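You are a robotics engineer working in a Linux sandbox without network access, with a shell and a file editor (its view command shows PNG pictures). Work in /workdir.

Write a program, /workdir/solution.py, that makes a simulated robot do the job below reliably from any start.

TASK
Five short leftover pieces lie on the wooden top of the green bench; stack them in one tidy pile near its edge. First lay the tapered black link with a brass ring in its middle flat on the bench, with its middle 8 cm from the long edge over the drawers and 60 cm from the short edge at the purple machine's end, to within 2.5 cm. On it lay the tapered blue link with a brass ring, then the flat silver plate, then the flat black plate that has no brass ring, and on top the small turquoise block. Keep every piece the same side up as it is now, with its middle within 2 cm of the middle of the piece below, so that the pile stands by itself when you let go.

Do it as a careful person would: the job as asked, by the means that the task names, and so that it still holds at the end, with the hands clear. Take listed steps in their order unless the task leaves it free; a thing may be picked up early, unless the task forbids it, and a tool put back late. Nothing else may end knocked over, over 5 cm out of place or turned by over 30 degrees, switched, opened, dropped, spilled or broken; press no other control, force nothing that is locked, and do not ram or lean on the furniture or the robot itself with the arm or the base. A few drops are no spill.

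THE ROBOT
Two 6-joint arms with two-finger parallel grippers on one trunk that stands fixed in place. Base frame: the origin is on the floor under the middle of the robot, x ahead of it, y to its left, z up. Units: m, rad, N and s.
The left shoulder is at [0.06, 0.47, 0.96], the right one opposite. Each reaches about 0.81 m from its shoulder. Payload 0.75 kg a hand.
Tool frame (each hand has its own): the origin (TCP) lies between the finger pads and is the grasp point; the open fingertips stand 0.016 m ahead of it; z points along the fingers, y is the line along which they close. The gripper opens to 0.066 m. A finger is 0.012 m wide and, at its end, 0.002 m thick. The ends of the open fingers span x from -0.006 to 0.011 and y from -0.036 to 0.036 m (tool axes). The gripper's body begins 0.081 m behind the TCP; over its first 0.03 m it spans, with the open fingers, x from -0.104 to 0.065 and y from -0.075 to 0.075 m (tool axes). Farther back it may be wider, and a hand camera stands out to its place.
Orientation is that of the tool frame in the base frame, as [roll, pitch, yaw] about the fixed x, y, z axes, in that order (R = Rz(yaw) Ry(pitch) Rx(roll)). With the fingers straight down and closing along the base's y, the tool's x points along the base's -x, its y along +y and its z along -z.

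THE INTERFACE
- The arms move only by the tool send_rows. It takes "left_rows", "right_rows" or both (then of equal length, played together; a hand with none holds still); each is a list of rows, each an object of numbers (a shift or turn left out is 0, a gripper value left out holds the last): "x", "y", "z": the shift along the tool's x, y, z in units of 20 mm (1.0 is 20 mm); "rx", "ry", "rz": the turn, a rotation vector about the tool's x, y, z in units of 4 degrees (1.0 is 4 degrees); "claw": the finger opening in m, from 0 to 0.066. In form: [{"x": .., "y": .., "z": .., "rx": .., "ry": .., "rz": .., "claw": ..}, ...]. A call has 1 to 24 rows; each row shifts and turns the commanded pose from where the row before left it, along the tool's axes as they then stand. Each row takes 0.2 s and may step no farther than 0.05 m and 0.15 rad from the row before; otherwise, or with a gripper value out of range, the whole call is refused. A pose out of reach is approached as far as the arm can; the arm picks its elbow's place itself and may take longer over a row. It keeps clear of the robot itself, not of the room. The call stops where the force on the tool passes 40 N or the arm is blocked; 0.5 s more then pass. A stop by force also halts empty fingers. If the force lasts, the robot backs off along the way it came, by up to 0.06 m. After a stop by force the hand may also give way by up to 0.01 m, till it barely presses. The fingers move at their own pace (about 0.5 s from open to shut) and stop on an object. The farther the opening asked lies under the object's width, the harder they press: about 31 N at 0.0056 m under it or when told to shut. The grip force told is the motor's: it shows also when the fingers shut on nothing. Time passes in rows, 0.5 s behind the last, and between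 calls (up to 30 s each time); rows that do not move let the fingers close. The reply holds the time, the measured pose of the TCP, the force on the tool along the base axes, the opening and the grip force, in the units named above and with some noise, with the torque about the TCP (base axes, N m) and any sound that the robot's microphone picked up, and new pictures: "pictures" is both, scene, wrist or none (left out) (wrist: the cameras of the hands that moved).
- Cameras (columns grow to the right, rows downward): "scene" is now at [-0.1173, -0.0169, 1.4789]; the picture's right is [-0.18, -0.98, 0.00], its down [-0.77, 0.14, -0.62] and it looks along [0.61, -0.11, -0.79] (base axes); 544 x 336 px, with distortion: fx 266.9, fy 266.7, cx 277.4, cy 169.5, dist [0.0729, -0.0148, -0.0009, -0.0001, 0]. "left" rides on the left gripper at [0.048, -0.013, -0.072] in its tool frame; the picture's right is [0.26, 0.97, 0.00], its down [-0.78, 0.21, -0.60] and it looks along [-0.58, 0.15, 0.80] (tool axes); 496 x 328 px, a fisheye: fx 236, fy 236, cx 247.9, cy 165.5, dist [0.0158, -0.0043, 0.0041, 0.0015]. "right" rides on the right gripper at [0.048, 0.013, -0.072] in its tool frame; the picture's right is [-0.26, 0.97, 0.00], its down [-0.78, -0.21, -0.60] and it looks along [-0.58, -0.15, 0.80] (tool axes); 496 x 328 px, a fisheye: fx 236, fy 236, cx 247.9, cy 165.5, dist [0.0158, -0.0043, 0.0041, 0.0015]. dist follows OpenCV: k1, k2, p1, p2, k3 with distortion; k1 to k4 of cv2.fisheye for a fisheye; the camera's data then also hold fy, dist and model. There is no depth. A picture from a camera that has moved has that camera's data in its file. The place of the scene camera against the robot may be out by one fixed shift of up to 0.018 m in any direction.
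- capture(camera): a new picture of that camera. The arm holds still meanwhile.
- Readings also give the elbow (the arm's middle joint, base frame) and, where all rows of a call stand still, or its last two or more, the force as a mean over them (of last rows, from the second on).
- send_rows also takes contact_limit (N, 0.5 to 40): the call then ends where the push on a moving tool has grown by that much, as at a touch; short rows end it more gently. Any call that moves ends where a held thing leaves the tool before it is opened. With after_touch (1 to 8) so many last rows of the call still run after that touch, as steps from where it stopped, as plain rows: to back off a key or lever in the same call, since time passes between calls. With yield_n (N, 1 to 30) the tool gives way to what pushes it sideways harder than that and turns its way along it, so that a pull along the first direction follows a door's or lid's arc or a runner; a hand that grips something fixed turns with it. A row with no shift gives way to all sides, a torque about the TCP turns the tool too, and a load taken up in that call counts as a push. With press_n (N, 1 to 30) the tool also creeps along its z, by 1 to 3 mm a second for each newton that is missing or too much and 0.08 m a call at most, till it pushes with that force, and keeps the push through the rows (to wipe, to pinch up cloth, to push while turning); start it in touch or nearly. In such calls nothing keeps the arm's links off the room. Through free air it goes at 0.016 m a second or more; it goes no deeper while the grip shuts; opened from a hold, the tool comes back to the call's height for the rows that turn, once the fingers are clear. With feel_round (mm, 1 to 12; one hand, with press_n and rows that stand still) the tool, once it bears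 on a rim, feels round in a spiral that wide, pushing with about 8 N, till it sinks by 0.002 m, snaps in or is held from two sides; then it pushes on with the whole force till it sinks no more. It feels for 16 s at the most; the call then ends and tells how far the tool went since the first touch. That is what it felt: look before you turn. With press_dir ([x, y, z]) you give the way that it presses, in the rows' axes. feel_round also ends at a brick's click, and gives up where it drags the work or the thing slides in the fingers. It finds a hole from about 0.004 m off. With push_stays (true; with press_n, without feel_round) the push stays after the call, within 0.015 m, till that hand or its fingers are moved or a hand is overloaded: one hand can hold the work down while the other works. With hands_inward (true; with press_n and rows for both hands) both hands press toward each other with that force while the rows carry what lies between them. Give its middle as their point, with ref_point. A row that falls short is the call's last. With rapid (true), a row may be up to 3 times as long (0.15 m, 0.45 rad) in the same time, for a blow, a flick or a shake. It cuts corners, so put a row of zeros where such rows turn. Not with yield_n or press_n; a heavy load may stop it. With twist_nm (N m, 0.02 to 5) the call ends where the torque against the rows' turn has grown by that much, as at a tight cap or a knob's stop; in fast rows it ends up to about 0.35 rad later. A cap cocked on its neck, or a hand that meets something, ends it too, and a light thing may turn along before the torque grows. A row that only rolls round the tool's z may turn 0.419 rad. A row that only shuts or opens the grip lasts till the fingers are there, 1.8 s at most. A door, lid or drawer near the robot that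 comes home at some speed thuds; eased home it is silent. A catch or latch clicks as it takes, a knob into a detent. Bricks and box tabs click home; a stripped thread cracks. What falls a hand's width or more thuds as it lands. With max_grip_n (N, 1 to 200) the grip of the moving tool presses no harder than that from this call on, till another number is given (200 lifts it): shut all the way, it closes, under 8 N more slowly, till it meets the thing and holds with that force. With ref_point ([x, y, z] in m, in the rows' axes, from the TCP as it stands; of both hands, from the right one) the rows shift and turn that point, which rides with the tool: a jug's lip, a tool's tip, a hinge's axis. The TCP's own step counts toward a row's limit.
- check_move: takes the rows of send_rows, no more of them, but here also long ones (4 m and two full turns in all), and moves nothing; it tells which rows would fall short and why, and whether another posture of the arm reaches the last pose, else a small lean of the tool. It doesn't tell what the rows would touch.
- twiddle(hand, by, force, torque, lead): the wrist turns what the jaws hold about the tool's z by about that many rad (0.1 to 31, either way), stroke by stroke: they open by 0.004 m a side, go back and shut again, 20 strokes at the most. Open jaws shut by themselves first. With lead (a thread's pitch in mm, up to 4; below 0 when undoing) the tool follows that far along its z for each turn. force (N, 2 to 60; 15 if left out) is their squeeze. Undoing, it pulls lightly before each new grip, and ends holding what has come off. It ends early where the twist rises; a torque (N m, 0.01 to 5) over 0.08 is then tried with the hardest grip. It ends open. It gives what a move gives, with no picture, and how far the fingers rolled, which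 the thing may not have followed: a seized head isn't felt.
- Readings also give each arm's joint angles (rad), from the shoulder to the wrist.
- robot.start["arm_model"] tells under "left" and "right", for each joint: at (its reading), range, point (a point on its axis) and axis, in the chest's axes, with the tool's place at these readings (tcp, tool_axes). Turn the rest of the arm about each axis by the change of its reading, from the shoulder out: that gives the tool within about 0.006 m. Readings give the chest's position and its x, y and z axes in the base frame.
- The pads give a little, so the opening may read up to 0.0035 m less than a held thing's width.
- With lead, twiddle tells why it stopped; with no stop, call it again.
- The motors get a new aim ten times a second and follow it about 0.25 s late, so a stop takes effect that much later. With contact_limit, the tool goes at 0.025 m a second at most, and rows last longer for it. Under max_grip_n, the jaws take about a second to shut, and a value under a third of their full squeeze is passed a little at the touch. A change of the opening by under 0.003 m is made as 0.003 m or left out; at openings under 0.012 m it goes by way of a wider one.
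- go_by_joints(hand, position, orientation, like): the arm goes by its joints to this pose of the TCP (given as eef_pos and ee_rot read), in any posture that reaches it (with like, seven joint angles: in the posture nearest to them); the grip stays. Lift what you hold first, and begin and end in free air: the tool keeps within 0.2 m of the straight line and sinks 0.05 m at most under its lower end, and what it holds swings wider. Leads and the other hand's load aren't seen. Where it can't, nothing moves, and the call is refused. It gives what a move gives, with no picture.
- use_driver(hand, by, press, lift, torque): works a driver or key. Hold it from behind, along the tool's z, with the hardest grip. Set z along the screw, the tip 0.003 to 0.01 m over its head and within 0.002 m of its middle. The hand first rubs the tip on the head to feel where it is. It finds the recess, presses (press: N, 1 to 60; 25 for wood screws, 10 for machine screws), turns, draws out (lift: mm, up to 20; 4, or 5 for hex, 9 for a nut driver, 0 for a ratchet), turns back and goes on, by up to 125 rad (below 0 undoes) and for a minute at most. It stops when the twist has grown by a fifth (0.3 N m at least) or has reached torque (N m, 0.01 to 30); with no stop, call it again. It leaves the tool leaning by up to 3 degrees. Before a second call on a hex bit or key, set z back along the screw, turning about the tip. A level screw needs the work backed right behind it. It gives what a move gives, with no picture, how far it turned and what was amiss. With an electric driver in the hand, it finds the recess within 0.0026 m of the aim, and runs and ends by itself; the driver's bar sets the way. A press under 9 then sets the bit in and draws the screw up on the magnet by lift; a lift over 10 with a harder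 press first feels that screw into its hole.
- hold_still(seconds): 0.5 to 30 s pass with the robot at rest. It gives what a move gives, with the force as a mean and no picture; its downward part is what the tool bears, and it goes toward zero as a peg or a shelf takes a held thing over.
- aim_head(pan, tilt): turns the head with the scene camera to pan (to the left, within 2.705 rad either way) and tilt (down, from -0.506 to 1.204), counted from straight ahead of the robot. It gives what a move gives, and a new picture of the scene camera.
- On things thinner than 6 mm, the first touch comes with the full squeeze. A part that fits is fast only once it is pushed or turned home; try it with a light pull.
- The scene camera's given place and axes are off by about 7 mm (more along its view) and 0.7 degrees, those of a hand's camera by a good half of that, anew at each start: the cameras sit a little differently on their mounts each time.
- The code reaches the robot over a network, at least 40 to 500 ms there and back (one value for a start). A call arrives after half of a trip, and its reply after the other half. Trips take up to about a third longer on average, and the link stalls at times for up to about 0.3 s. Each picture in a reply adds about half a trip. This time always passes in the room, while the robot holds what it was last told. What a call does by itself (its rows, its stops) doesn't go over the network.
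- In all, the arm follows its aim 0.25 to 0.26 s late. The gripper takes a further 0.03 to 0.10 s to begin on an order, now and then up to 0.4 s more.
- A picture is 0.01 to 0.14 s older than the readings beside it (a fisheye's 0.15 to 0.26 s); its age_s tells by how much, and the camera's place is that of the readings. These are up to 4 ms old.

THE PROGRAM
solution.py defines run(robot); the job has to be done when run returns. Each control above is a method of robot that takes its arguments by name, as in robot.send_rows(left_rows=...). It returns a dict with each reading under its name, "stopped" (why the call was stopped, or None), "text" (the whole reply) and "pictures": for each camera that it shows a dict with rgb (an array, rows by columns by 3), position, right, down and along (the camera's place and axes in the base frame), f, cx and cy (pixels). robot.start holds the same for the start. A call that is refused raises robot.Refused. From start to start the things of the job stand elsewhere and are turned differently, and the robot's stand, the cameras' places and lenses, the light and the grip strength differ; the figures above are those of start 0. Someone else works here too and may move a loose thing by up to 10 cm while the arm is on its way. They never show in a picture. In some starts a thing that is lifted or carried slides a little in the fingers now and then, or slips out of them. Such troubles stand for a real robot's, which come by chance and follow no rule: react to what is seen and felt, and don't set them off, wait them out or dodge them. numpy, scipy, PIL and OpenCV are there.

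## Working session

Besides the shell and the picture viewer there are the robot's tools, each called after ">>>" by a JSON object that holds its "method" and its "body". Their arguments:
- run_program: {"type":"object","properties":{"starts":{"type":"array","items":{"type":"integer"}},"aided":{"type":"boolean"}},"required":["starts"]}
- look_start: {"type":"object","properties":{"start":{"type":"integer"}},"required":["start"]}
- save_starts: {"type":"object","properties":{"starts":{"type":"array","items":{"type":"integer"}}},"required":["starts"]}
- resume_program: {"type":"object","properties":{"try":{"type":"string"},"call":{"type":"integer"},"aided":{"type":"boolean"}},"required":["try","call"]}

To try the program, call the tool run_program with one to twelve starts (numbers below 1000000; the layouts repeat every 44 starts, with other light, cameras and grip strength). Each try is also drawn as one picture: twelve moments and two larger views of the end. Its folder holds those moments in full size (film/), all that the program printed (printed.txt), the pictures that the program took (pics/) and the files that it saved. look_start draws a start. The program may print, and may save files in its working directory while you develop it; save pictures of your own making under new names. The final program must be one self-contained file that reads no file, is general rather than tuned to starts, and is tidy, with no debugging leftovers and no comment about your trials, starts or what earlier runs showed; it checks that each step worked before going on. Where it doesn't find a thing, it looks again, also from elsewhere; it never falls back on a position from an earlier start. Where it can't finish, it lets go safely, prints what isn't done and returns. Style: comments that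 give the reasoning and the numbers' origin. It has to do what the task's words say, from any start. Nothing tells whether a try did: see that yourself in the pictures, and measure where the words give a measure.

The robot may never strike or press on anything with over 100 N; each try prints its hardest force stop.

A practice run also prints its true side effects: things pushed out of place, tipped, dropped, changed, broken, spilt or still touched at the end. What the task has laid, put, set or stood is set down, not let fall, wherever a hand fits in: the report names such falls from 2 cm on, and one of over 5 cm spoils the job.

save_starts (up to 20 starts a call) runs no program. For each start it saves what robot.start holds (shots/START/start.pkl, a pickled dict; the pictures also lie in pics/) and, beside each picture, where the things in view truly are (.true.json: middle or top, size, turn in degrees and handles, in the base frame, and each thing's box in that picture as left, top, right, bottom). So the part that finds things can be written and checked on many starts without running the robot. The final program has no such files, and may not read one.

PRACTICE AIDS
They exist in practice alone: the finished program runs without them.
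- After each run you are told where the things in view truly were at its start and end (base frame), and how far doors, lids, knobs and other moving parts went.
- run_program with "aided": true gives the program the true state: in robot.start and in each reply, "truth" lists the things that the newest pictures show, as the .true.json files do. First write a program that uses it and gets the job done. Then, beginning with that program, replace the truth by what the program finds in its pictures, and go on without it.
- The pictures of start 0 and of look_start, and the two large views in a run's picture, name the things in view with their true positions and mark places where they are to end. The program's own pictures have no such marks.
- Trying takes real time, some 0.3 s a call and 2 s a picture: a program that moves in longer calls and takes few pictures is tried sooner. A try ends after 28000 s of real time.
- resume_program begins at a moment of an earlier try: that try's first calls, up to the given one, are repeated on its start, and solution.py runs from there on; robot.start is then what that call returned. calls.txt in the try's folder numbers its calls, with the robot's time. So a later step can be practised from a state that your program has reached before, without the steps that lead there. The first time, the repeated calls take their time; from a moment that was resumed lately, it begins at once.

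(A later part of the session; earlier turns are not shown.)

```bash
cd /workdir && cat src/00_head.py src/10_geometry.py src/20_things.py src/30_vision.py
```

```text
"""Stack five leftover pieces in one pile near the front edge of the green bench.

The head camera finds the bench and the pieces.  The arms' readings are several degrees off,
so each grip and each set-down is aimed with the hand's own camera, by fitting the known
shapes to the edges in its picture.  After every move the job looks again and works out what
is left to do, which also covers a piece that slipped or that somebody else moved.

All places are in the bench's frame: the origin is the top's corner between the long edge over
the drawers and the short edge at the purple machine; x runs into the bench, y along it, z up.
"""
import itertools
from collections import namedtuple
from contextlib import suppress
from functools import cached_property

import cv2
import numpy as np
from scipy.linalg import block_diag
from scipy.spatial import ConvexHull
from scipy.spatial.transform import Rotation

MM, DEG = 1e-3, np.pi / 180
UP = np.array([0.0, 0.0, 1.0])


# ---------------------------------------------------------------- geometry

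def rot_y(angle):
    c, s = np.cos(angle), np.sin(angle)
    return np.array([[c, 0, s], [0, 1, 0], [-s, 0, c]])


def rot_z(angle):
    c, s = np.cos(angle), np.sin(angle)
    return np.array([[c, -s, 0], [s, c, 0], [0, 0, 1]])


def wrap(angle, period=2 * np.pi):
    return (angle + period / 2) % period - period / 2


def ramp(value, zero, one):
    """Soft threshold: 0 at `zero`, 1 at `one`."""
    return np.clip((value - zero) / (one - zero), 0, 1)


class Pose:
    """Rigid transform; `a @ b` chains two of them and `a(points)` applies one."""

    def __init__(self, p=(0, 0, 0), R=None):
        self.p = np.array(p, float)
        self.R = np.eye(3) if R is None else R

    def __matmul__(self, other):
        return Pose(self(other.p), self.R @ other.R)

    def __call__(self, points):
        return np.asarray(points) @ self.R.T + self.p

    def inverse(self):
        return Pose(-self.p @ self.R, self.R.T)

    def shifted(self, by):
        return Pose(self.p + by, self.R)

    def nudged(self, by):
        """Shifted by by[:3] and turned about its own origin by by[3:], in the outer axes."""
        return Pose(self.p + by[:3], Rotation.from_rotvec(by[3:]).as_matrix() @ self.R)

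    def minus(self, other):
        """The nudge that takes `other` to this pose."""
        return np.r_[self.p - other.p, Rotation.from_matrix(self.R @ other.R.T).as_rotvec()]

    def apart(self, other):
        """Horizontal distance."""
        return np.linalg.norm((self.p - other.p)[:2])

    @property
    def yaw(self):
        return np.arctan2(self.R[1, 0], self.R[0, 0])


def flat(place, yaw):
    return Pose(place, rot_z(yaw))


class Solid:
    """Convex shape: its bounding planes, and points along its edges with the two faces there."""

    def __init__(self, corners_mm, step_mm=4.0):
        self.corners = np.array(corners_mm, float) * MM
        self.size = np.ptp(self.corners, axis=0)
        hull = ConvexHull(self.corners)
        self.planes = np.unique(hull.equations.round(6), axis=0)
        rows = []
        for i, j in ((i, j) for i, near in enumerate(hull.neighbors) for j in near if i < j):
            n1, n2 = hull.equations[[i, j], :3]
            if n1 @ n2 < 0.995:
                a, b = self.corners[np.intersect1d(hull.simplices[i], hull.simplices[j])]
                count = round(np.linalg.norm(b - a) / MM / step_mm)
                rows += [(a + (b - a) * (k + 0.5) / count, (b - a) / count, n1, n2)
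                         for k in range(count)]
        self.points, self.steps, self.face1, self.face2 = np.array(rows).transpose(1, 0, 2)

    def hides(self, eye, points):
        """Whether the solid lies between the eye and each point; its own skin doesn't count."""
        start = self.planes[:, :3] @ eye + self.planes[:, 3] + 0.3 * MM
        rate = (points - eye) @ self.planes[:, :3].T + 1e-12
        crossing = -start / rate
        enter = np.where(rate < 0, crossing, 0).max(-1)
        leave = np.where(rate > 0, crossing, 1).min(-1)
        return np.maximum(enter, 0) < np.minimum(leave, 1)

    def distance(self, points):
        """Distance of points outside the solid (a lower bound), negative inside."""
        return (points @ self.planes[:, :3].T + self.planes[:, 3]).max(-1)


def box(xs, ys, zs):
    return list(itertools.product(xs, ys, zs))


def prism(outline, zs):
    return [(x, y, z) for x, y in outline for z in zs]


def hidden(things, eye, points):
    """Which points are hidden from the eye by any of the (solid, pose) things."""
    result = np.zeros(points.shape[:-1], bool)
    for solid, pose in things:
        into = pose.inverse()
        result |= solid.hides(into(eye), into(points))
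    return result


# ---------------------------------------------------------------- shapes (mm, measured)

BENCH = Solid(box((0, 688), (0, 1600), (-40, 0)), 15)
BENCH_HEIGHT = 0.9

# What is bolted to the bench, boxed so that the hands keep off it.
FIXTURES = [(Solid(box(*span), 10), Pose()) for span in (
    ((210, 310), (70, 470), (0, 20)),        # purple machine: foot,
    ((232, 288), (150, 462), (0, 68)),       # rail,
    ((212, 305), (190, 240), (0, 75)),       # clamp,
    ((215, 305), (20, 150), (0, 125)),       # head with crank,
    ((275, 305), (205, 235), (0, 150)),      # lever
    ((435, 555), (548, 692), (0, 16)),       # rotor gauge: foot,
    ((402, 470), (662, 688), (82, 108)),     # feeler,
    ((412, 450), (658, 732), (135, 205)),    # dial,
    ((440, 490), (540, 720), (0, 260)),      # disc
    ((272, 555), (1020, 1342), (0, 18)),     # wheel stand: foot,
    ((280, 540), (1140, 1430), (0, 500)),    # posts
    ((560, 688), (70, 370), (0, 320)),       # boxes of spokes
)]
FIXTURES.append((Solid([(x, 1180 + 325 * np.cos(angle), 420 + 325 * np.sin(angle))      # wheel
                        for x in (395, 435) for angle in np.arange(16) * np.pi / 8], 10), Pose()))

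# A piece's frame lies in its underside, under its middle, with x along its length.
LINK_OUTLINE = np.array([(-45, -18), (45, -18), (50, -4), (45, 10), (0, 18), (-45, 10), (-50, -4)])
LINK, LINK_TURNED = Solid(prism(LINK_OUTLINE, (0, 16))), Solid(prism(-LINK_OUTLINE, (0, 16)))
TURNED = {LINK: LINK_TURNED, LINK_TURNED: LINK}     # only a link differs end for end
PLATE = Solid(box((-40, 40), (-20, 20), (0, 10)))
BLOCK = Solid(box((-39, 39), (-15, 15), (3, 17)) + box((-36, 36), (-12, 12), (0, 20)))

# The pile from the bottom up, and where the task wants its middle.
ORDER = [("black link", LINK, "black"), ("blue link", LINK, "blue"),
         ("silver plate", PLATE, "silver"), ("black plate", PLATE, "black"),
         ("turquoise block", BLOCK, "turquoise")]
GOAL = flat((0.08, 0.60, 0), 90 * DEG)
WORK_AREA, WORK_RADIUS = flat((0.2, 0.7, 0), 0), 0.6        # all of the bench that an arm reaches

# A finger in the tool's axes, with y counted outward from its tip's inner face.
BLADE = prism([(-5, 0), (5, 0), (-5, 2), (5, 2)], [16]) + box([15], (6, 27), [-38]) \
    + box([-31], (8, 27), [-54])
KNUCKLE = box((-31, 25), (6, 28), (-44, -58)) + box((-31, 15), (6, 28), (-36, -90))
FINGERS = {side: [Solid(np.array(part) * [1, side, 1]) for part in (BLADE, KNUCKLE)]
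           for side in (1, -1)}
TIP_AHEAD, TIP_HALF_WIDTH, WIDE_OPEN = 16 * MM, 5 * MM, 66 * MM
BODY = [Solid(box(*span), 10) for span in (
    ((-33, 33), (-75, 75), (-81, -104)),     # the fingers' rail
    ((-38, 38), (-38, 38), (-104, -240)),    # motor and wrist
    ((-108, -33), (-25, 25), (-90, -137)),   # the housing on its bracket
    ((33, 65), (-26, 26), (-68, -98)),       # the hand's camera
)]


def fingers(opening):
    """Blade and knuckle of one finger, then of the other, as (solid, pose in the tool)."""
    return [(solid, Pose((0, side * opening / 2, 0)))
            for side in FINGERS for solid in FINGERS[side]]


# ---------------------------------------------------------------- vision

class Estimate:
    """A pose that depends on uncertain numbers: their mean (state) and covariance."""

    def __init__(self, pose_at, sigma):
        self.pose_at = pose_at
        self.state = np.zeros(len(sigma))
        self.cov = np.diag(np.square(sigma))

    @property
    def pose(self):
        return self.pose_at(self.state)

    def loosen(self, sigma):
        self.cov = self.cov + np.diag(np.square(sigma))

    def slope(self, state):
        """The nudge of the pose per unit of each of the numbers."""
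        here, step = self.pose_at(state), 1e-5
        return np.stack([self.pose_at(state + d).minus(here) / step
                         for d in step * np.eye(len(state))], 1)


class Body(Estimate):
    """A solid near a given pose; sigma covers its shift and its turn."""

    def __init__(self, solid, pose, sigma=(1e-6,) * 6):
        super().__init__(pose.nudged, sigma)
        self.solid = solid


class View:
    """One picture: its lens, its colours, and the part of it that the hand doesn't cover."""

    def __init__(self, picture):
        self.rgb = cv2.GaussianBlur(picture["rgb"].astype(np.float32), (0, 0), 0.7)
        self.focal = np.array([picture["f"], picture["fy"]])
        self.centre = np.array([picture["cx"], picture["cy"]])
        self.dist, self.fisheye = picture["dist"], picture["model"] == "fisheye"
        axes = np.array([picture["right"], picture["down"], picture["along"]]).T
        self.told = Pose(picture["position"], Rotation.from_matrix(axes).as_matrix())
        self.free = np.zeros(self.rgb.shape[:2], np.uint8)
        self.free[3:-3, 3:-3] = 1

    def pixels(self, points):
        """Pixels of points in the camera's frame, and whether they show."""
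        x, y, z = np.moveaxis(points, -1, 0)
        k = self.dist
        if self.fisheye:
            radius = np.hypot(x, y) + 1e-12
            angle = np.minimum(np.arctan2(radius, z), 1.6)
            scale = angle * np.polyval([*k[3::-1], 1], angle ** 2) / radius
            u, v, in_lens = x * scale, y * scale, angle < 1.07    # black corners lie beyond
        else:
            a, b = np.clip([x, y] / np.maximum(z, 1e-6), -2, 2)
            r2 = a * a + b * b
            scale = np.polyval([k[4], k[1], k[0], 1], r2)
            u = a * scale + 2 * k[2] * a * b + k[3] * (r2 + 2 * a * a)
            v = b * scale + 2 * k[3] * a * b + k[2] * (r2 + 2 * b * b)
            in_lens = r2 < 3
        uv = np.stack([u, v], -1) * self.focal + self.centre
        column, row = np.moveaxis(np.clip(uv, 0, np.array(self.free.shape[::-1]) - 1), -1, 0)
        return uv, in_lens & (self.free[row.astype(int), column.astype(int)] > 0)

    def cover(self, things, camera):
        """Rule out the pixels that these things take up, with a rim of 3 pixels."""
        for solid, pose in things:
            outline = cv2.convexHull(self.pixels((camera.inverse() @ pose)(solid.points))[0]
                                     .round().astype(np.int32))
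            cv2.fillConvexPoly(self.free, outline, 0)
            cv2.polylines(self.free, [outline], True, 0, 6)

    @staticmethod
    def sample(image, uv):
        return cv2.remap(image, uv.astype(np.float32), None, cv2.INTER_LINEAR,
                         borderMode=cv2.BORDER_REPLICATE)

    @cached_property
    def likeness(self):
        """For each colour, how much every pixel looks like it (0 to 1).

        Red minus blue over brightness (warmth) is 0.3 to 0.6 for wood, half of the wood's for
        the floor, within 0.15 of zero for black and silver, and under -0.4 for blue and
        turquoise.  Green lies 0.3 to 0.6 of the way from red to blue in the first of these and
        over 0.7 in the second.  Black has under 0.6 of the wood's brightness, silver over 0.7.
        Green minus blue over brightness is up to 0.45 for wood and 0.8 for the yellow stool.
        """
        red, green, blue = np.moveaxis(self.rgb, -1, 0)
        bright = self.rgb.mean(-1) + 1
        warmth, yellow = (red - blue) / bright, ramp((green - blue) / bright, 0.5, 0.65)
        woody = (warmth > 0.25) & (bright > 80)
        if woody.any():
            wood_warmth, wood_bright = np.percentile(warmth[woody], 65), np.median(bright[woody])
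        else:
            wood_warmth, wood_bright = 0.45, 160.0
        bright = bright / wood_bright
        warmth = warmth * np.minimum(bright / 0.75, 1)       # colours bleed into dark pixels
        hue = (green - red) / np.maximum(blue - red, 1)
        clipped = ramp(blue, 240, 250)                       # overexposed, blue turns turquoise
        other = np.maximum(ramp(warmth / wood_warmth, 0.7, 0.4), ramp(bright, 0.68, 0.48))
        grey, cold = other * ramp(warmth, -0.4, -0.2), ramp(warmth, -0.05, -0.25)
        images = {"wood": ramp(warmth / wood_warmth, 0.55, 0.8) * (1 - yellow),
                  "any": other,
                  "black": grey * ramp(bright, 0.75, 0.55),
                  "silver": grey * ramp(bright, 0.5, 0.7),
                  "blue": cold * np.maximum(ramp(hue, 0.7, 0.6), clipped) * ramp(hue, -0.1, 0.1),
                  "turquoise": cold * ramp(hue, 0.6, 0.7)}
        return {colour: image.astype(np.float32) for colour, image in images.items()}

    def edge_offsets(self, uv, normal, reach, wood_ends=False):
        """Distance along each normal to the best colour edge within reach, and its strength.

        With wood_ends, edges don't count whose darker side is wood, such as the bench's rim.
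        """
        offsets = np.arange(-np.ceil(reach) - 1, np.ceil(reach) + 1.1, 0.5)
        line = uv[:, None] + offsets[:, None] * normal[:, None]
        tangent = normal[:, None, ::-1] * [1, -1]
        colour = sum(self.sample(self.rgb, line + k * tangent) for k in (-1.2, 0, 1.2)) / 3
        change = np.linalg.norm(colour[:, 2:] - colour[:, :-2], axis=-1)
        before, here, after = change[:, :-2], change[:, 1:-1], change[:, 2:]
        offsets = offsets[2:-2]
        # Grain and wood figure stay under 5 grey levels a pixel.
        peaks = (here >= before) & (here > after) & (here > 5)
        if wood_ends:
            darker = np.sign((colour[:, 1:-3] - colour[:, 3:-1]).sum(-1))[..., None]
            beyond = line[:, 2:-2] + 2.5 * darker * normal[:, None]
            peaks &= self.sample(self.likeness["wood"], beyond) < 0.5
        merit = peaks * np.sqrt(here) * np.exp(-(offsets / reach) ** 2)
        best = np.arange(len(uv)), merit.argmax(1)
        bend = np.minimum(before[best] - 2 * here[best] + after[best], -1e-6)
        return (offsets[best[1]] + 0.25 * (before[best] - after[best]) / bend * peaks[best],
                here[best] * peaks[best])


def contour(view, camera, solid, pose, screens=()):
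    """Edge points of a solid that show: their places, pixels and steps along the edge."""
    towards = pose.inverse()(camera.p) - solid.points
    towards /= np.linalg.norm(towards, axis=1)[:, None]
    facing1, facing2 = (towards * solid.face1).sum(1), (towards * solid.face2).sum(1)
    keep = facing1 * facing2 < 0
    if solid is not BENCH:      # whose top and rim look alike; on the pieces square edges show
        keep |= (np.minimum(facing1, facing2) > 0.15) & ((solid.face1 * solid.face2).sum(1) < 0.3)
    points = pose(solid.points[keep])
    uv, shows = view.pixels(camera.inverse()(points))
    shows &= ~hidden(screens, camera.p, points)
    return points[shows], uv[shows], solid.steps[keep][shows] @ pose.R.T


class EdgeFit:
    """Camera and bodies moved, within their uncertainty, till their edges meet the picture's.

    Gauss-Newton with a shrinking search reach (pixels; one for all bodies or one each) and robust
    weights, from the present states or those in `starts`.  A body's edges count as `worth` points
    at most.  Nothing changes until `adopt` is called.
    """

    def __init__(self, view, camera, bodies, reaches, starts=(), screens=(), worth=np.inf):
        self.parts, self.worth = [camera] + bodies, worth
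        ends = np.cumsum([len(part.state) for part in self.parts])
        self.slots = {part: slice(end - len(part.state), end)
                      for part, end in zip(self.parts, ends)}
        prior = np.concatenate([part.state for part in self.parts])
        stiffness = block_diag(*[np.linalg.inv(part.cov) for part in self.parts])
        self.state = np.concatenate([dict(starts).get(part, part.state) for part in self.parts])
        for reach in reaches:
            reach = np.broadcast_to(reach, len(bodies))
            slopes, offsets, weights, owners = self._measure(view, reach, list(screens))
            change, reach = np.zeros_like(prior), reach[owners]
            for _ in range(3):
                misses = offsets - slopes @ change
                noise = np.maximum(reach / 3, 0.7)
                trust = weights / (1 + (misses / (0.35 * reach)) ** 2) / noise ** 2
                self.information = stiffness + slopes.T @ (slopes * trust[:, None])
                change = np.linalg.solve(self.information, slopes.T @ (trust * offsets)
                                         - stiffness @ (self.state - prior))
            self.state = self.state + change
        met = (np.abs(misses) < 1.2) & (weights > 0)
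        # How far, in squared standard deviations, the fit has taken things from what was known.
        strains = (self.state - prior) * (stiffness @ (self.state - prior))
        self.camera_strain = strains[self.slots[camera]].sum()
        self.merit = (weights * np.exp(-2 * misses ** 2)).sum() - 0.5 * strains.sum()
        # The share of each body's contour that met an edge; a short contour proves little.
        self.support = {body: met[owners == i].sum() / max((owners == i).sum(), 20)
                        for i, body in enumerate(bodies)}

    def _measure(self, view, reach, screens):
        camera, *bodies = self.parts
        eye = self.pose(camera)
        into, eye_slope = eye.inverse(), camera.slope(self.state[self.slots[camera]])
        screens += [(body.solid, self.pose(body)) for body in bodies if body.solid is not BENCH]
        rows = [(np.zeros((0, len(self.state))), [], [], np.zeros(0, int))]
        for i, body in enumerate(bodies):
            pose = self.pose(body)
            points, uv, steps = contour(view, eye, body.solid, pose, screens)
            if not len(points):
                continue
            flow = np.stack([view.pixels(into(points + d))[0] - uv
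                             for d in 1e-5 * np.eye(3)], -1) / 1e-5
            along = np.einsum("nij,nj->ni", flow, steps)
            spacing = np.linalg.norm(along, axis=1) + 1e-9
            normal = along[:, ::-1] * [1, -1] / spacing[:, None]
            offsets, strength = view.edge_offsets(uv, normal, reach[i], body.solid is BENCH)
            pull = np.einsum("ni,nij->nj", normal, flow)
            slopes = np.zeros((len(points), len(self.state)))
            slopes[:, self.slots[camera]] = -np.c_[pull, np.cross(points - eye.p, pull)] @ eye_slope
            slopes[:, self.slots[body]] = np.c_[pull, np.cross(points - pose.p, pull)] \
                @ body.slope(self.state[self.slots[body]])
            # Points under 5 pixels apart share their blur, so they count for less.
            weights = np.minimum(spacing / 5, 1) * ramp(strength, 4, 15)
            weights *= min(1, self.worth / (weights.sum() + 1e-9))
            rows.append((slopes, offsets, weights, np.full(len(points), i)))
        return map(np.concatenate, zip(*rows))

    def pose(self, part):
        return part.pose_at(self.state[self.slots[part]])

    def adopt(self):
        cov = np.linalg.inv(self.information)
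        for part, slot in self.slots.items():
            part.state, part.cov = self.state[slot], cov[slot, slot]


def top_view(view, camera, image, centre, half, cell, screens):
    """The image on a square grid in the level plane through centre; which cells show."""
    ticks = np.arange(-round(half / cell), round(half / cell) + 1) * cell
    grid = centre + np.stack([*np.meshgrid(ticks, ticks), np.zeros((len(ticks),) * 2)], -1)
    uv, shows = view.pixels(camera.inverse()(grid))
    shows[shows] = ~hidden(screens, camera.p, grid[shows])
    return grid, view.sample(image, uv), shows


Match = namedtuple("Match", "pose contrast shown")


def match(view, camera, image, solid, around, radius, yaws, cell, screens=(), avoid=()):
    """Where a solid lying flat within radius of the pose `around` best fits the image.

    The contrast is the image's mean on the solid's top less that in a band round its silhouette:
    1 for a perfect patch, 0 for an even area.  The sides, which may mirror the wood, and what
    doesn't show count for nothing; `shown` is the share of the top that does.
    """
    band_cells = round((40 if solid is BENCH else 9) * MM / cell)
    half_cells = round(1.3 * np.abs(solid.corners).max() / cell) + band_cells
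    height = solid.corners[:, 2].max()
    middle = around.p + UP * height
    disc = cv2.getStructuringElement(cv2.MORPH_ELLIPSE, (2 * band_cells + 1,) * 2)
    grid, values, shows = top_view(view, camera, image, middle, radius + half_cells * cell, cell,
                                   screens)
    if solid is not BENCH:
        shows &= BENCH.distance(grid * (1, 1, 0)) < MM
    evidence = ((values - 0.5) * shows).astype(np.float32)
    allowed = np.linalg.norm(grid - middle, axis=-1) <= radius
    for place in avoid:
        allowed &= np.linalg.norm((grid - place)[..., :2], axis=-1) > 25 * MM
    best = -np.inf, Match(around, 0.0, 0.0)
    if camera.p[2] < middle[2] + 10 * MM:       # its top doesn't show from there
        return best[1]
    for yaw in yaws:
        sight = flat(around.p, yaw)(solid.corners) - camera.p
        shadow = camera.p + sight * ((middle - camera.p)[2] / sight[:, 2:])
        outline = (((shadow - middle)[:, :2] / cell + half_cells) * 16).astype(np.int32)
        face, whole = (cv2.fillConvexPoly(np.zeros((2 * half_cells + 1,) * 2, np.float32),
                                          cv2.convexHull(corners), 1, shift=4)
                       for corners in (outline[solid.corners[:, 2] == height], outline))
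        inner = face - cv2.erode(face, disc) if solid is BENCH else face
        outer = cv2.dilate(whole, disc) - whole
        score = cv2.filter2D(evidence, -1, inner / inner.sum() - outer / outer.sum(),
                             borderType=cv2.BORDER_CONSTANT)
        at = np.unravel_index(np.where(allowed, score, -1).argmax(), score.shape)
        if score[at] > best[0]:
            seen, total = (np.array([cv2.filter2D(layer, -1, part / part.sum())[at]
                                     for part in (inner, outer)])
                           for layer in (shows.astype(np.float32), evidence))
            best = score[at], Match(flat((*grid[at][:2], around.p[2]), yaw),
                                    total / (seen + 1e-3) @ (1, -1), seen[0] * allowed[at])
    return best[1]


def shows_brass(view, camera, top):
    """Whether a ring shows in the middle of this top face.

    There, red minus blue stands 25 grey levels or more over what it is towards the ends.
    """
    spots = np.array([box((x - 7, x, x + 7), (-7, 0, 7), [0]) for x in (-25, 0, 25)]) * MM
    colours = view.sample(view.rgb, view.pixels(camera.inverse()(top(spots)))[0]).mean(1)
    return (colours[:, 0] - colours[:, 2]) @ (-0.5, 1, -0.5) > 13
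```

```bash
cd /workdir && cat src/40_arm.py src/50_world.py
```

```text
# ---------------------------------------------------------------- the arms

class Setback(Exception):
    """A step didn't go as meant; the job lets go, looks again and plans anew."""


FINGERS_DOWN = np.diag([-1.0, 1.0, -1.0])
JOINTS = np.arange(6)
# The ranges of the arm model less 0.04 rad, in this program's angles: waist (kept to the front),
# shoulder, elbow (0 is straight), forearm roll, wrist pitch, tool roll.
JOINT_MIN = np.array([-1.6, -1.56, 0.04, -3.01, 0.1, -3.01])
JOINT_MAX = np.array([1.6, 1.37, 2.86, 3.01, 2.15, 3.01])
STRAIGHTEST = 0.25      # elbow angle that leaves 5 mm of reach
# How far a joint's lag may stray from the typical one; one that falls further short is blocked.
LAG_SPREAD = np.array([[6, 15, 12, 8, 10, 10], [6, 10, 10, 8, 10, 10]]) * 1e-3
# The readings' error acts like an offset of about 1.5 degrees in each joint, plus the centimetre
# by which the head camera misplaces the robot.  It drifts by so much for each rad gone.
ARM_ERROR = np.repeat([1.5 * DEG, 1.5 * DEG, 10 * MM], 3)
ARM_DRIFT = np.repeat([0.15 * DEG, 0.45 * DEG, 1 * MM], 3)


def typical_lag(joints):
    """How far the command has to lead each joint (rad) when it turns down and when it turns up.

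    Friction and gravity add up when shoulder and elbow lift the hand, else they nearly cancel.
    """
    lifting = -26 - 32 * np.sin(joints[1])
    return np.array([[-3, lifting, -15, -3, -4, -3], [4, -3, 2, 3, 5, 4]]) * 1e-3


def leeway(joints):
    """How far the joints stay from the ends of their ranges."""
    return np.minimum(joints - JOINT_MIN, JOINT_MAX - joints).min()


class Arm:
    """One arm: its kinematics, where its hand truly is, and moves that allow for friction."""

    def __init__(self, robot, side):
        self.robot, self.side = robot, side
        model = robot.start["arm_model"][side]
        chain = np.array([*np.array(model["point"])[[1, 3, 5]], model["tcp"]])
        self.shoulder = chain[0] + robot.start["chest position"]
        self.upper, self.fore, self.wrist = np.linalg.norm(np.diff(chain, axis=0), axis=1)
        self.stand = Pose()         # the robot's base in the bench's frame
        self.load = None            # the held piece, as a Body in the tool's frame
        self._read(robot.start)
        self.command, self.seen_at = self.joints, self.joints
        self.way = np.ones(6, int)              # 1 where a joint last turned up
        self.extra_lag = np.zeros((2, 6))       # learnt on the way, on top of the typical lag
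        self.camera = Estimate(lambda state: self._hand_at(state) @ self.mount, ARM_ERROR)
        self.mount = self.forward(self.joints).inverse() @ View(robot.start["pictures"][side]).told
        # Parked, the hand is drawn in, high, and out of the head camera's way.
        outward = np.sign(self.shoulder[1])
        self.parked = self.inverse(Pose(self.shoulder + (0.17, 0.23 * outward, 0.17),
                                        rot_z(0.9 * outward) @ FINGERS_DOWN))

    @property
    def holding(self):
        return self.load is not None and self.opening > 15 * MM     # half the narrowest piece

    def forward(self, joints):
        """The tool's pose in the base frame."""
        upper = rot_z(joints[0]) @ rot_y(joints[1])
        fore = upper @ rot_y(joints[2])
        tool = fore @ rot_z(joints[3]) @ rot_y(joints[4]) @ rot_z(joints[5])
        return Pose(self.shoulder + self.upper * upper[:, 2] + self.fore * fore[:, 2]
                    + self.wrist * tool[:, 2], tool)

    def inverse(self, tool, straightest=0.0):
        """Joints, elbow up, for a pose in the base frame; one too far out is drawn in level."""
        x, y, z = tool.p - self.wrist * tool.R[:, 2] - self.shoulder
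        a, b = self.upper, self.fore
        cosine = min((x * x + y * y + z * z - a * a - b * b) / (2 * a * b), np.cos(straightest))
        elbow = np.arccos(cosine)
        shoulder = np.arccos(z / np.sqrt(a * a + b * b + 2 * a * b * cosine)) \
            - np.arctan2(b * np.sin(elbow), a + b * cosine)
        waist = np.arctan2(y, x)
        rest = (rot_z(waist) @ rot_y(shoulder + elbow)).T @ tool.R
        return np.array([waist, shoulder, elbow, np.arctan2(rest[1, 2], rest[0, 2]),
                         np.arccos(rest[2, 2]), np.arctan2(rest[2, 1], -rest[2, 0])])

    def _hand_at(self, error, joints=None):
        joints = self.joints if joints is None else joints
        return (self.stand @ self.forward(joints + error[:6])).shifted(error[6:])

    def hand(self, joints=None):
        """Where the tool truly is, now or at these readings."""
        return self._hand_at(self.camera.state, joints)

    def joints_for(self, hand):
        """The readings at which the tool truly has this pose, or comes near it."""
        error = self.camera.state
        joints = self.inverse(self.stand.inverse() @ hand.shifted(-error[6:]),
                              STRAIGHTEST + max(error[2], 0))
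        return np.clip(joints - error[:6], JOINT_MIN, JOINT_MAX)

    def reachable(self, hand):
        return self.hand(self.joints_for(hand))

    def _read(self, reply):
        turn = Rotation.from_euler("xyz", reply[self.side + "_ee_rot"]).as_matrix()
        self.joints = self.inverse(Pose(reply[self.side + "_eef_pos"], turn))
        self.opening = reply[self.side + "_opening"]
        self.reply = reply

    def _send(self, commands, claw=None, **options):
        """Command the joints through these angles, in rows well inside the robot's limits.

        False after a false stop: with the elbow under 1 rad, friction alone can read as 40 N.
        """
        rows, pose = [], self.forward(self.command)
        for start, end in zip([self.command] + commands, commands):
            step = self.forward(end).minus(pose)
            count = 1 + int(max(np.linalg.norm(step[:3]) / 0.04, np.linalg.norm(step[3:]) / 0.13))
            for joints in np.linspace(start, end, count + 1)[1:]:
                last, pose = pose, self.forward(joints)
                shift, turn = pose.minus(last).reshape(2, 3) @ last.R
                rows.append(dict(zip(("x", "y", "z", "rx", "ry", "rz"),
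                                     [*shift / (20 * MM), *turn / (4 * DEG)])))
        if claw is not None:
            rows[0]["claw"] = claw
        for first in range(0, len(rows), 24):
            self._read(self.robot.send_rows(**{self.side + "_rows": rows[first:first + 24]},
                                            **options))
            if stopped := self.reply["stopped"]:
                self._pin(self.joints)
                if "force on the tool" in stopped and self.joints[2] < 1:
                    return False
                raise Setback(stopped)
        self.command = commands[-1]
        return True

    def _pin(self, command):
        """Set the command outright: the errors of relative rows add up, and a stop shifts it."""
        self.command, tool = command, self.forward(command)
        with suppress(self.robot.Refused):
            self._read(self.robot.go_by_joints(
                hand=self.side, position=list(tool.p), like=self.reply[self.side + "_joint angles"],
                orientation=list(Rotation.from_matrix(tool.R).as_euler("xyz"))))

    def _rest(self, rows, **options):
        for _ in range(3):
            if self._send([self.command] * rows, **options):
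                return
        raise Setback(f"the {self.side} hand is pressed against something")

    def _led(self, joints):
        """The command that brings each joint there, turning the way that it last did."""
        return joints + (typical_lag(joints) + self.extra_lag)[self.way, JOINTS]

    def _drive(self, path, learn=True, stalls=0):
        """Take the joints along a path; after a false stop go on, unless they keep stalling."""
        start = held = self.joints
        command, moved, commands = self.command, np.zeros(6, bool), []
        for joints in path:
            turning = np.abs(joints - held) > 1.5e-3
            self.way = np.where(turning, joints > held, self.way)
            held = np.where(turning, joints, held)
            command = np.where(turning, self._led(joints), command)
            moved |= turning
            commands.append(command)
        if not self._send(commands):
            stalls += np.abs(self.joints - start).max() < 0.02
            if stalls > 2:
                raise Setback(f"the {self.side} hand is held up")
            rest = path[np.linalg.norm(path - self.joints, axis=1).argmin() + 1:]
            if len(rest):
                self._drive(rest, False, stalls)
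        elif learn:
            short = moved * np.clip(held - self.joints, -0.02, 0.02)
            self.extra_lag[self.way, JOINTS] += 0.7 * short
            self.extra_lag = np.clip(self.extra_lag, -LAG_SPREAD, LAG_SPREAD)

    def follow(self, hands, learn=True):
        """Go through these true poses of the tool, one each 0.2 s."""
        path = np.array([self.joints_for(hand) for hand in hands])
        if np.abs(np.diff([self.joints, *path], axis=0)).max() > 1:
            raise Setback(f"the {self.side} wrist would have to flip")
        self._drive(path, learn)

    def line(self, hand, step=15 * MM, learn=True):
        start = self.hand()
        change = hand.minus(start)
        count = 1 + int(max(np.linalg.norm(change[:3]) / step, np.linalg.norm(change[3:]) / 0.08))
        self.follow([start.nudged(change * share) for share in np.linspace(0, 1, count + 1)[1:]],
                    learn)

    def settle(self, hand, within=1.5 * MM):
        """Go to a pose, or as near as the arm reaches, and work off what friction leaves."""
        hand = self.reachable(hand)
        for _ in range(6):
            self.line(hand, step=8 * MM)
            miss = np.linalg.norm(self.hand().p - hand.p)
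            if miss < within:
                return
        if miss > within + 5 * MM:
            raise Setback(f"the {self.side} hand is held up")

    def touch_down(self, hand):
        """Go down to a pose and on till the hand stops following; then take the push off.

        The force readings are mostly friction, but the arm is soft (about 1 N a millimetre),
        so a step of 4 mm that it doesn't follow tells a touch, and presses only lightly.
        """
        self.line(hand.shifted(-2 * MM * UP), step=4 * MM, learn=False)
        aim = self.joints_for(hand.shifted(-2 * MM * UP))
        for depth in np.arange(6, 100, 4) * MM:
            before, last = self.hand().p[2], aim
            aim = self.joints_for(hand.shifted(-depth * UP))
            self._send([self.command + aim - last])
            if before - self.hand().p[2] < 1.2 * MM and self.hand().p[2] > hand.p[2] - depth + MM:
                break
        self._send([self._led(self.joints)])

    def swing(self, joints):
        """Go by the joints, through free air."""
        change = np.abs(joints - self.joints)
        count = 1 + int(max(change.sum() / 0.14, change[:3].sum() / 0.08))
        self._drive(np.linspace(self.joints, joints, count + 1)[1:])

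    def _drawn_in(self, joints):
        """The same waist and rolls with the arm folded as when parked."""
        return np.where([0, 1, 1, 0, 1, 0], self.parked, joints)

    def reach_out(self, hand):
        """From the parked pose to a pose over the bench: turn first, so as to pass the wheel."""
        above = self.joints_for(hand.shifted(0.07 * UP))
        self.swing(self._drawn_in(above))
        self.swing(above)
        self.line(hand, step=25 * MM)

    def park(self, rise=0.08):
        self.line(self.hand().shifted(rise * UP), step=25 * MM)
        self.swing(self._drawn_in(self.joints))
        self.swing(self.parked)
        self._pin(self.command)
        self.extra_lag = np.zeros((2, 6))

    def grip(self, opening):
        self._rest(3, claw=opening)

    def picture(self):
        """A picture after two still rows, since it is up to 0.26 s older than the readings."""
        self._rest(2, pictures="wrist")
        self.camera.loosen((np.linalg.norm(self.joints - self.seen_at) + 0.15) * ARM_DRIFT)
        self.seen_at = self.joints
        return View(self.reply["pictures"][self.side])

    def calibrate(self):
        """Find how the camera sits on the hand (up to 15 mm off) from the fingers in its picture.

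        The fit only pulls in from some 5 mm away, so it starts from a grid of 6 mm.
        """
        self.grip(WIDE_OPEN)
        starts = np.array(box(range(-12, 13, 6), range(-12, 13, 6), range(-9, 10, 6))) * MM
        for roll in (0.5, -1.0, 0.5):       # after a miss, to put something else behind the fingers
            view, parts = self.picture(), fingers(self.opening)
            blades = [Body(*part) for part in parts[::2]]
            camera = Body(None, self.mount, [5 * MM] * 3 + [0.3 * DEG] * 3)
            fit = max((EdgeFit(view, camera, blades, (15, 10, 6, 4, 3, 2, 2),
                               {camera: np.r_[start, 0, 0, 0]}, parts[1::2]) for start in starts),
                      key=lambda fit: fit.merit)
            if min(fit.support.values()) > 0.5:
                self.mount = fit.pose(camera)
                return
            self.swing(self.joints + (0, 0, 0, 0, 0, roll))
        raise Setback(f"the {self.side} hand's camera doesn't make out its fingers")


# ---------------------------------------------------------------- what lies where

# Blur and glare shift all of a body's edges alike, so together they are worth only a few points.
EDGE_WORTH = 8

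Sight = namedtuple("Sight", "pose doubt need")


class Piece:
    def __init__(self, name, solid, colour):
        self.name, self.solid, self.colour = name, solid, colour
        self.body = None        # where it lies; None till it is found and while it is held
        self.under = None       # the piece that it lies on
        self.sure = False       # whether it has been seen there
        self.flipped = False    # whether it was seen to have landed upside down
        self.attempts = []      # the failed ones, as (arm, tool pose)

    @property
    def pose(self):
        return self.body.pose

    @property
    def top(self):
        """The pose of a piece lying squarely on this one."""
        return self.pose.shifted(UP * self.solid.size[2])

    def lay(self, pose, under=None, doubt=3 * MM):
        """Take it to lie flat at this place; the doubt holds for its middle and its ends."""
        place = (*pose.p[:2], under.top.p[2] if under else 0.0)
        sigma = doubt, doubt, 0.5 * MM if under else 1e-6, 1e-6, 1e-6, doubt / 0.05
        self.body = Body(self.solid, flat(place, pose.yaw), sigma)
        self.under, self.sure = under, False

    def failures(self):
        """The failed attempts on it where it lies now."""
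        return [(arm, hand) for arm, hand in self.attempts if hand.apart(self.pose) < 25 * MM]

    def yaws(self):
        """Its yaw, and for a link, whose taper tells its two ends apart, the opposite one."""
        return self.pose.yaw + np.array((0, np.pi) if self.solid in TURNED else (0,))
< truncated lines 311-344 >
...lf):
        return [piece for piece in self.lying() if not self.upon(piece)]

    def covered(self):
        return [piece for piece in self.lying() if self.upon(piece)]

    def missing(self):
        return [piece for piece in self.pieces if not piece.sure and not self.upon(piece)]

    def obstacles(self, but=None):
        return FIXTURES + self.clutter + [(piece.solid, piece.pose)
                                          for piece in self.lying() if piece is not but]

    def support_at(self, place):
        """The uncovered piece, if any, on which something with its middle there would rest."""
        for piece in self.uncovered():
            level = np.array([*place[:2], piece.pose.p[2] + 5 * MM])
            if piece.solid.distance(piece.pose.inverse()(level)) < 0:
                return piece
        return None

    def head_view(self, pan, tilt=0.8):
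        return View(self.robot.aim_head(pan=pan, tilt=tilt)["pictures"]["scene"])

    def _aim(self, view):
        self.told = view.told
        self.head.loosen([0.5 * MM] * 3 + [0.05 * DEG] * 3 + [0.5 * MM] * 2 + [0.05 * DEG])

    def find_bench(self):
        """Fit the bench's outline in three pictures, which between them show both its ends.

        Its known size corrects the head camera's height and tilt, on which the 60 cm hang.
        """
        for tilt in (0.8, 0.7, 0.9):
            views = [self.head_view(pan, tilt) for pan in (-0.5, 0.55, 0.0)]
            # Any bench whose corner is within reach of the right arm, squarely or not.
            self.guess = match(views[0], views[0].told, views[0].likeness["wood"], BENCH,
                               Pose((0.3, -0.6, BENCH_HEIGHT)), 0.45,
                               np.arange(-15, 16, 1.5) * DEG, 10 * MM).pose.inverse()
            bench, support = Body(BENCH, Pose()), {}
            unsure = self.head.state, self.head.cov
            # Each round weighs all three pictures anew, so that none can lead the others astray.
            for reach in (12, 12, 10, 8, 6, 4, 3, 2, 2):
                starts = {self.head: self.head.state}
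                self.head.state, self.head.cov = unsure
                for view in views:
                    self._aim(view)
                    fit = EdgeFit(view, self.head, [bench], [reach], starts, FIXTURES)
                    fit.adopt()
                    support[view] = fit.support[bench]
            if min(support.values()) > 0.5:
                return views[::-1]
            self.head.state, self.head.cov = unsure
        raise Setback("the bench's edges can't be made out")

    def track(self, view, camera, only=None):
        """Refine the camera and the uncovered pieces near their known places; gives those seen.

        With `only`, all else in the picture is left aside, even the bench.
        """
        eye, slope = camera.pose, camera.slope(camera.state)
        spread = slope @ camera.cov @ slope.T
        screens, found = FIXTURES + [(piece.solid, piece.pose) for piece in self.covered()], {}
        for piece in [only] if only else self.uncovered():
            sight = piece.pose.p - eye.p
            distance = np.linalg.norm(sight)
            # From afar and flatter than 22 degrees a piece is only a sliver.
            if -sight[2] < 0.37 * distance - 0.02 or not view.pixels(eye.inverse()(
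                    piece.pose(piece.solid.corners)))[1].any():
                continue
            # A camera's error moves the piece along the bench by more, the flatter the sight.
            lever = np.c_[np.eye(3), np.cross(np.eye(3), sight).T]
            shift = (np.eye(3) - np.outer(sight, UP) / sight[2]) @ lever
            doubt = np.sqrt(np.trace(shift @ spread @ shift.T) + np.trace(piece.body.cov[:2, :2]))
            # Glare can turn black to grey, so on bare wood anything else counts half.
            image = view.likeness[piece.colour]
            image = image if piece.under else (image + view.likeness["any"]) / 2
            radius, cell = min(2.5 * doubt + 0.01, 0.06), max(MM, distance / 400)
            guesses = [match(view, eye, image, piece.solid, piece.pose, radius,
                             yaw + np.arange(-12, 13, 4) * DEG, cell, self.obstacles(but=piece))
                       for yaw in piece.yaws()]
            if guesses := [each for each in guesses if each.contrast > 0.3 and each.shown > 0.25]:
                guesses += [guesses[0]._replace(pose=flat(piece.pose.p, yaw))
                            for yaw in piece.yaws()]
                # A hand's camera is easily led astray, and needs no piece but the one it is after.
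                least = 0.55 if only or camera is self.head else 0.7
                found[piece] = self._sight(view, camera, piece, guesses, least)
        return self._fit(view, camera, found, screens, bench=not only)

    def _sight(self, view, camera, piece, guesses, least):
        """The guess that the edges bear out best, were the piece free to have moved by 1 cm.

        Gives that guess's pose, how far the piece may be off the map, and the share of its edges
        that a fit must meet: nearly as many as here, `least` at least, and more if it is faint.
        """
        def weigh(pose, contrast):
            body, start = piece.trial(pose, 10 * MM)
            fit = EdgeFit(view, camera, [body], (5, 4, 3, 2, 1.5), {body: start},
                          self.obstacles(but=piece))
            # The head camera stands firm, so there a clear shift is the piece's and not its own.
            moved = camera is self.head and fit.pose(body).apart(piece.pose) > 6 * MM
            need = max(fit.support[body] - 0.2, least, 1.15 - contrast)
            # On a par, a link keeps its way round.
            return (fit.merit - 2 * (body.solid is not piece.solid), contrast,
                    Sight(pose, (10 if moved else 1.5) * MM, need))

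        trials = [weigh(guess.pose, guess.contrast) for guess in guesses]
        _, contrast, best = max(trials, key=lambda trial: trial[0])
        # Seen end on, its foot or the piece under it can pass for its top, shifted lengthwise.
        trials += [weigh(best.pose @ Pose((x * MM, 0, 0)), contrast) for x in (-12, -6, 6, 12)]
        return max(trials, key=lambda trial: trial[0])[2]

    @staticmethod
    def _fit(view, camera, found, screens, bench=True):
        """Fit the sighted pieces and the bench together; gives the pieces that are borne out."""
        while True:
            bodies, starts = {}, {}
            for piece, sight in found.items():
                bodies[piece], start = piece.trial(sight.pose, sight.doubt)
                starts[bodies[piece]] = start
            # The pieces first pull the camera near enough for the bench's edge to be found.
            rough = EdgeFit(view, camera, list(bodies.values()), (5, 4, 3), starts, screens)
            starts = {part: rough.state[slot] for part, slot in rough.slots.items()}
            # They then keep to a short reach, lest they take a neighbour's edges for their own.
            reaches = [[min(reach, 2.5)] * len(bodies) + [reach] * bench
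                       for reach in (8, 5, 3, 2, 1.5)]
            fit = EdgeFit(view, camera, [*bodies.values()] + [Body(BENCH, Pose())] * bench, reaches,
                          starts, screens, EDGE_WORTH)
            proof = {piece: fit.support[body] - found[piece].need for piece, body in bodies.items()}
            # A fit that needs the camera 6 sigma from its place has taken one edge for another.
            if fit.camera_strain < 36 and min(proof.values(), default=1) > 0:
                break
            if not found:
                return set()
            del found[min(proof, key=proof.get)]
        fit.adopt()
        for piece, body in bodies.items():
            # A small change is the map's own error, so what is hidden under the piece shares it.
            change, below = (body.pose.p - piece.pose.p) * (1, 1, 0), piece.under
            while below and piece.sure and np.linalg.norm(change) < 6 * MM:
                below.body.state = below.body.state + np.r_[change, 0, 0, 0]
                below = below.under
            piece.body, piece.solid, piece.sure = body, body.solid, True
        return set(found)

    def search(self, view, camera, piece, around, radius):
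        """Look for a piece on the bare bench; gives a copy of it that lies there, or None."""
        # In the pile, its own place stays ruled out: from above it would pass for one behind.
        but = None if piece.under or self.upon(piece) else piece
        screens = self.obstacles(but)
        avoid = [other.pose.p for other in self.lying() if other is not but]
        image, copy = view.likeness[piece.colour], Piece(piece.name, piece.solid, piece.colour)
        for _ in range(3):
            # The silhouette changes with the place, so match coarsely, then again on the spot.
            copy.lay(match(view, camera.pose, image, copy.solid, around, radius,
                           np.arange(0, 180, 10) * DEG, 2.5 * MM, screens, avoid).pose)
            best = match(view, camera.pose, image, copy.solid, copy.pose, 10 * MM,
                         np.add.outer(copy.yaws(), np.arange(-9, 10, 3) * DEG).flat, 1.5 * MM,
                         screens, avoid)
            copy.lay(best.pose, doubt=10 * MM)
            # Contrast and edges add up to over 1.6 for a piece, under 1.5 for a rag or a tool.
            sight = Sight(best.pose, 0, 1.55 - best.contrast)
            if best.contrast > 0.5 and best.shown > 0.7 \
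                    and shows_brass(view, camera.pose, copy.top) == (copy.solid in TURNED) \
                    and self._fit(view, camera, {copy: sight}, screens):
                return copy
            avoid.append(best.pose.p)
        return None

    def find_fallen(self, view, camera, piece):
        """Look from close by for a piece that may have landed on another or propped against it."""
        twins = [other.pose.p for other in self.uncovered()
                 if other is not piece and other.colour == piece.colour]
        # Its apparent size tells its height; the fit then tries it tilted in every way.
        best = max((match(view, camera.pose, view.likeness[piece.colour], piece.solid,
                          flat((*piece.pose.p[:2], height), 0), 0.08, np.arange(0, 180, 10) * DEG,
                          2 * MM, FIXTURES, twins) for height in np.arange(0, 60, 8) * MM),
                   key=lambda found: found.contrast * found.shown)
        eye, fits = Body(None, camera.pose), {}
        for solid, tilt in itertools.product({piece.solid, TURNED.get(piece.solid, piece.solid)},
                                             box((-25, 0, 25), (-30, -12, 0, 12, 30), [0])):
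            body = Body(solid, best.pose, [10 * MM] * 3 + [20 * DEG] * 3)
            fits[body] = EdgeFit(view, eye, [body], (15, 10, 6, 4, 3, 2, 1.5),
                                 {body: np.r_[0, 0, 0, best.pose.R @ tilt * DEG]})
        body = max(fits, key=lambda body: fits[body].merit)
        pose, solid = fits[body].pose(body), body.solid
        ring = shows_brass(view, camera.pose, pose @ Pose(UP * solid.size[2]))
        # Where less than about half of it shows, its edges fit at any height.
        if best.contrast * best.shown < 0.4 or fits[body].support[body] < 0.7 \
                or (ring and solid not in TURNED):
            return
        piece.solid, piece.body = solid, None
        piece.lay(pose, self.support_at(pose.p), doubt=5 * MM)
        # Propped on the thinnest piece, its middle is 5 mm over the bench.
        if not piece.under and pose.p[2] > 4 * MM:
            piece.body = Body(solid, pose, [4 * MM] * 3 + [4 * DEG] * 3)
        piece.sure = True
        if best.shown > 0.9:        # else a link's ring, which is on its top, may only be hidden
            piece.flipped = solid in TURNED and not ring

    def review(self, view, camera, seen, around, radius):
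        """Track the pieces in a picture, search it for the others, and add to those seen."""
        # Tracking is lenient, so it alone doesn't settle the place of a piece that is in doubt.
        doubted = self.missing()
        seen |= self.track(view, camera)
        for piece in [piece for piece in self.pieces if piece not in seen or piece in doubted]:
            above, below = self.upon(piece), piece.under
            # A covered piece can only have been knocked out of the pile, and not far.
            area = (flat(piece.pose.p * (1, 1, 0), 0), 0.15) if above else (around, radius)
            if found := self.search(view, camera, piece, *area):
                piece.body, piece.solid = found.body, found.solid
                piece.under, piece.sure = None, True
                seen.add(piece)
                while above:
                    above.lay(above.pose, below, doubt=8 * MM)
                    seen.discard(above)
                    above, below = self.upon(above), above

    def find_clutter(self, view):
        """Box the dark or blue patches that are neither piece nor fixture, as 25 mm high."""
        cell, eye, like = 4 * MM, self.head.pose, view.likeness
        known = FIXTURES + [(piece.solid, piece.pose) for piece in self.lying()]
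        grid, values, shows = top_view(view, eye, like["any"] - like["silver"],
                                       WORK_AREA.p + 3 * MM * UP, WORK_RADIUS, cell, known)
        # Blur and shadows reach 25 mm beyond the things that are known.
        shows = cv2.erode(shows.astype(np.uint8), np.ones((13, 13), np.uint8))
        patches = shows * (values > 0.5) * (grid[..., 0] > 0.01) * (grid[..., 0] < 0.4)
        patches = cv2.morphologyEx(patches, cv2.MORPH_OPEN, np.ones((4, 4), np.uint8))
        self.clutter = []
        for outline in cv2.findContours(patches, cv2.RETR_EXTERNAL, cv2.CHAIN_APPROX_NONE)[0]:
            places = grid[outline[:, 0, 1], outline[:, 0, 0], :2] / MM
            corners = cv2.boxPoints(cv2.minAreaRect(places.astype(np.float32)))
            self.clutter.append((Solid(prism(corners, (0, 25)), 8), Pose()))

    def survey(self, views=()):
        """Bring the map up to date with the head camera, turning it for what it doesn't see."""
        goal = self.stand(self.head.state).inverse()(GOAL.p)
        ahead = np.arctan2(goal[1] - self.told.p[1], goal[0] - self.told.p[0] + 0.1)
        turned = (self.head_view(ahead + pan, tilt)
                  for pan, tilt in ((0, 0.8), (-0.35, 0.9), (0.35, 0.7)))
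        seen, first = set(), None
        for view in itertools.chain(views, turned):
            first = first or view
            self._aim(view)
            self.review(view, self.head, seen, WORK_AREA, WORK_RADIUS)
            if all(piece in seen or self.upon(piece) for piece in self.pieces):
                # Only now is it safe to take all else for clutter.
                self._aim(first)
                self.find_clutter(first)
                return
```

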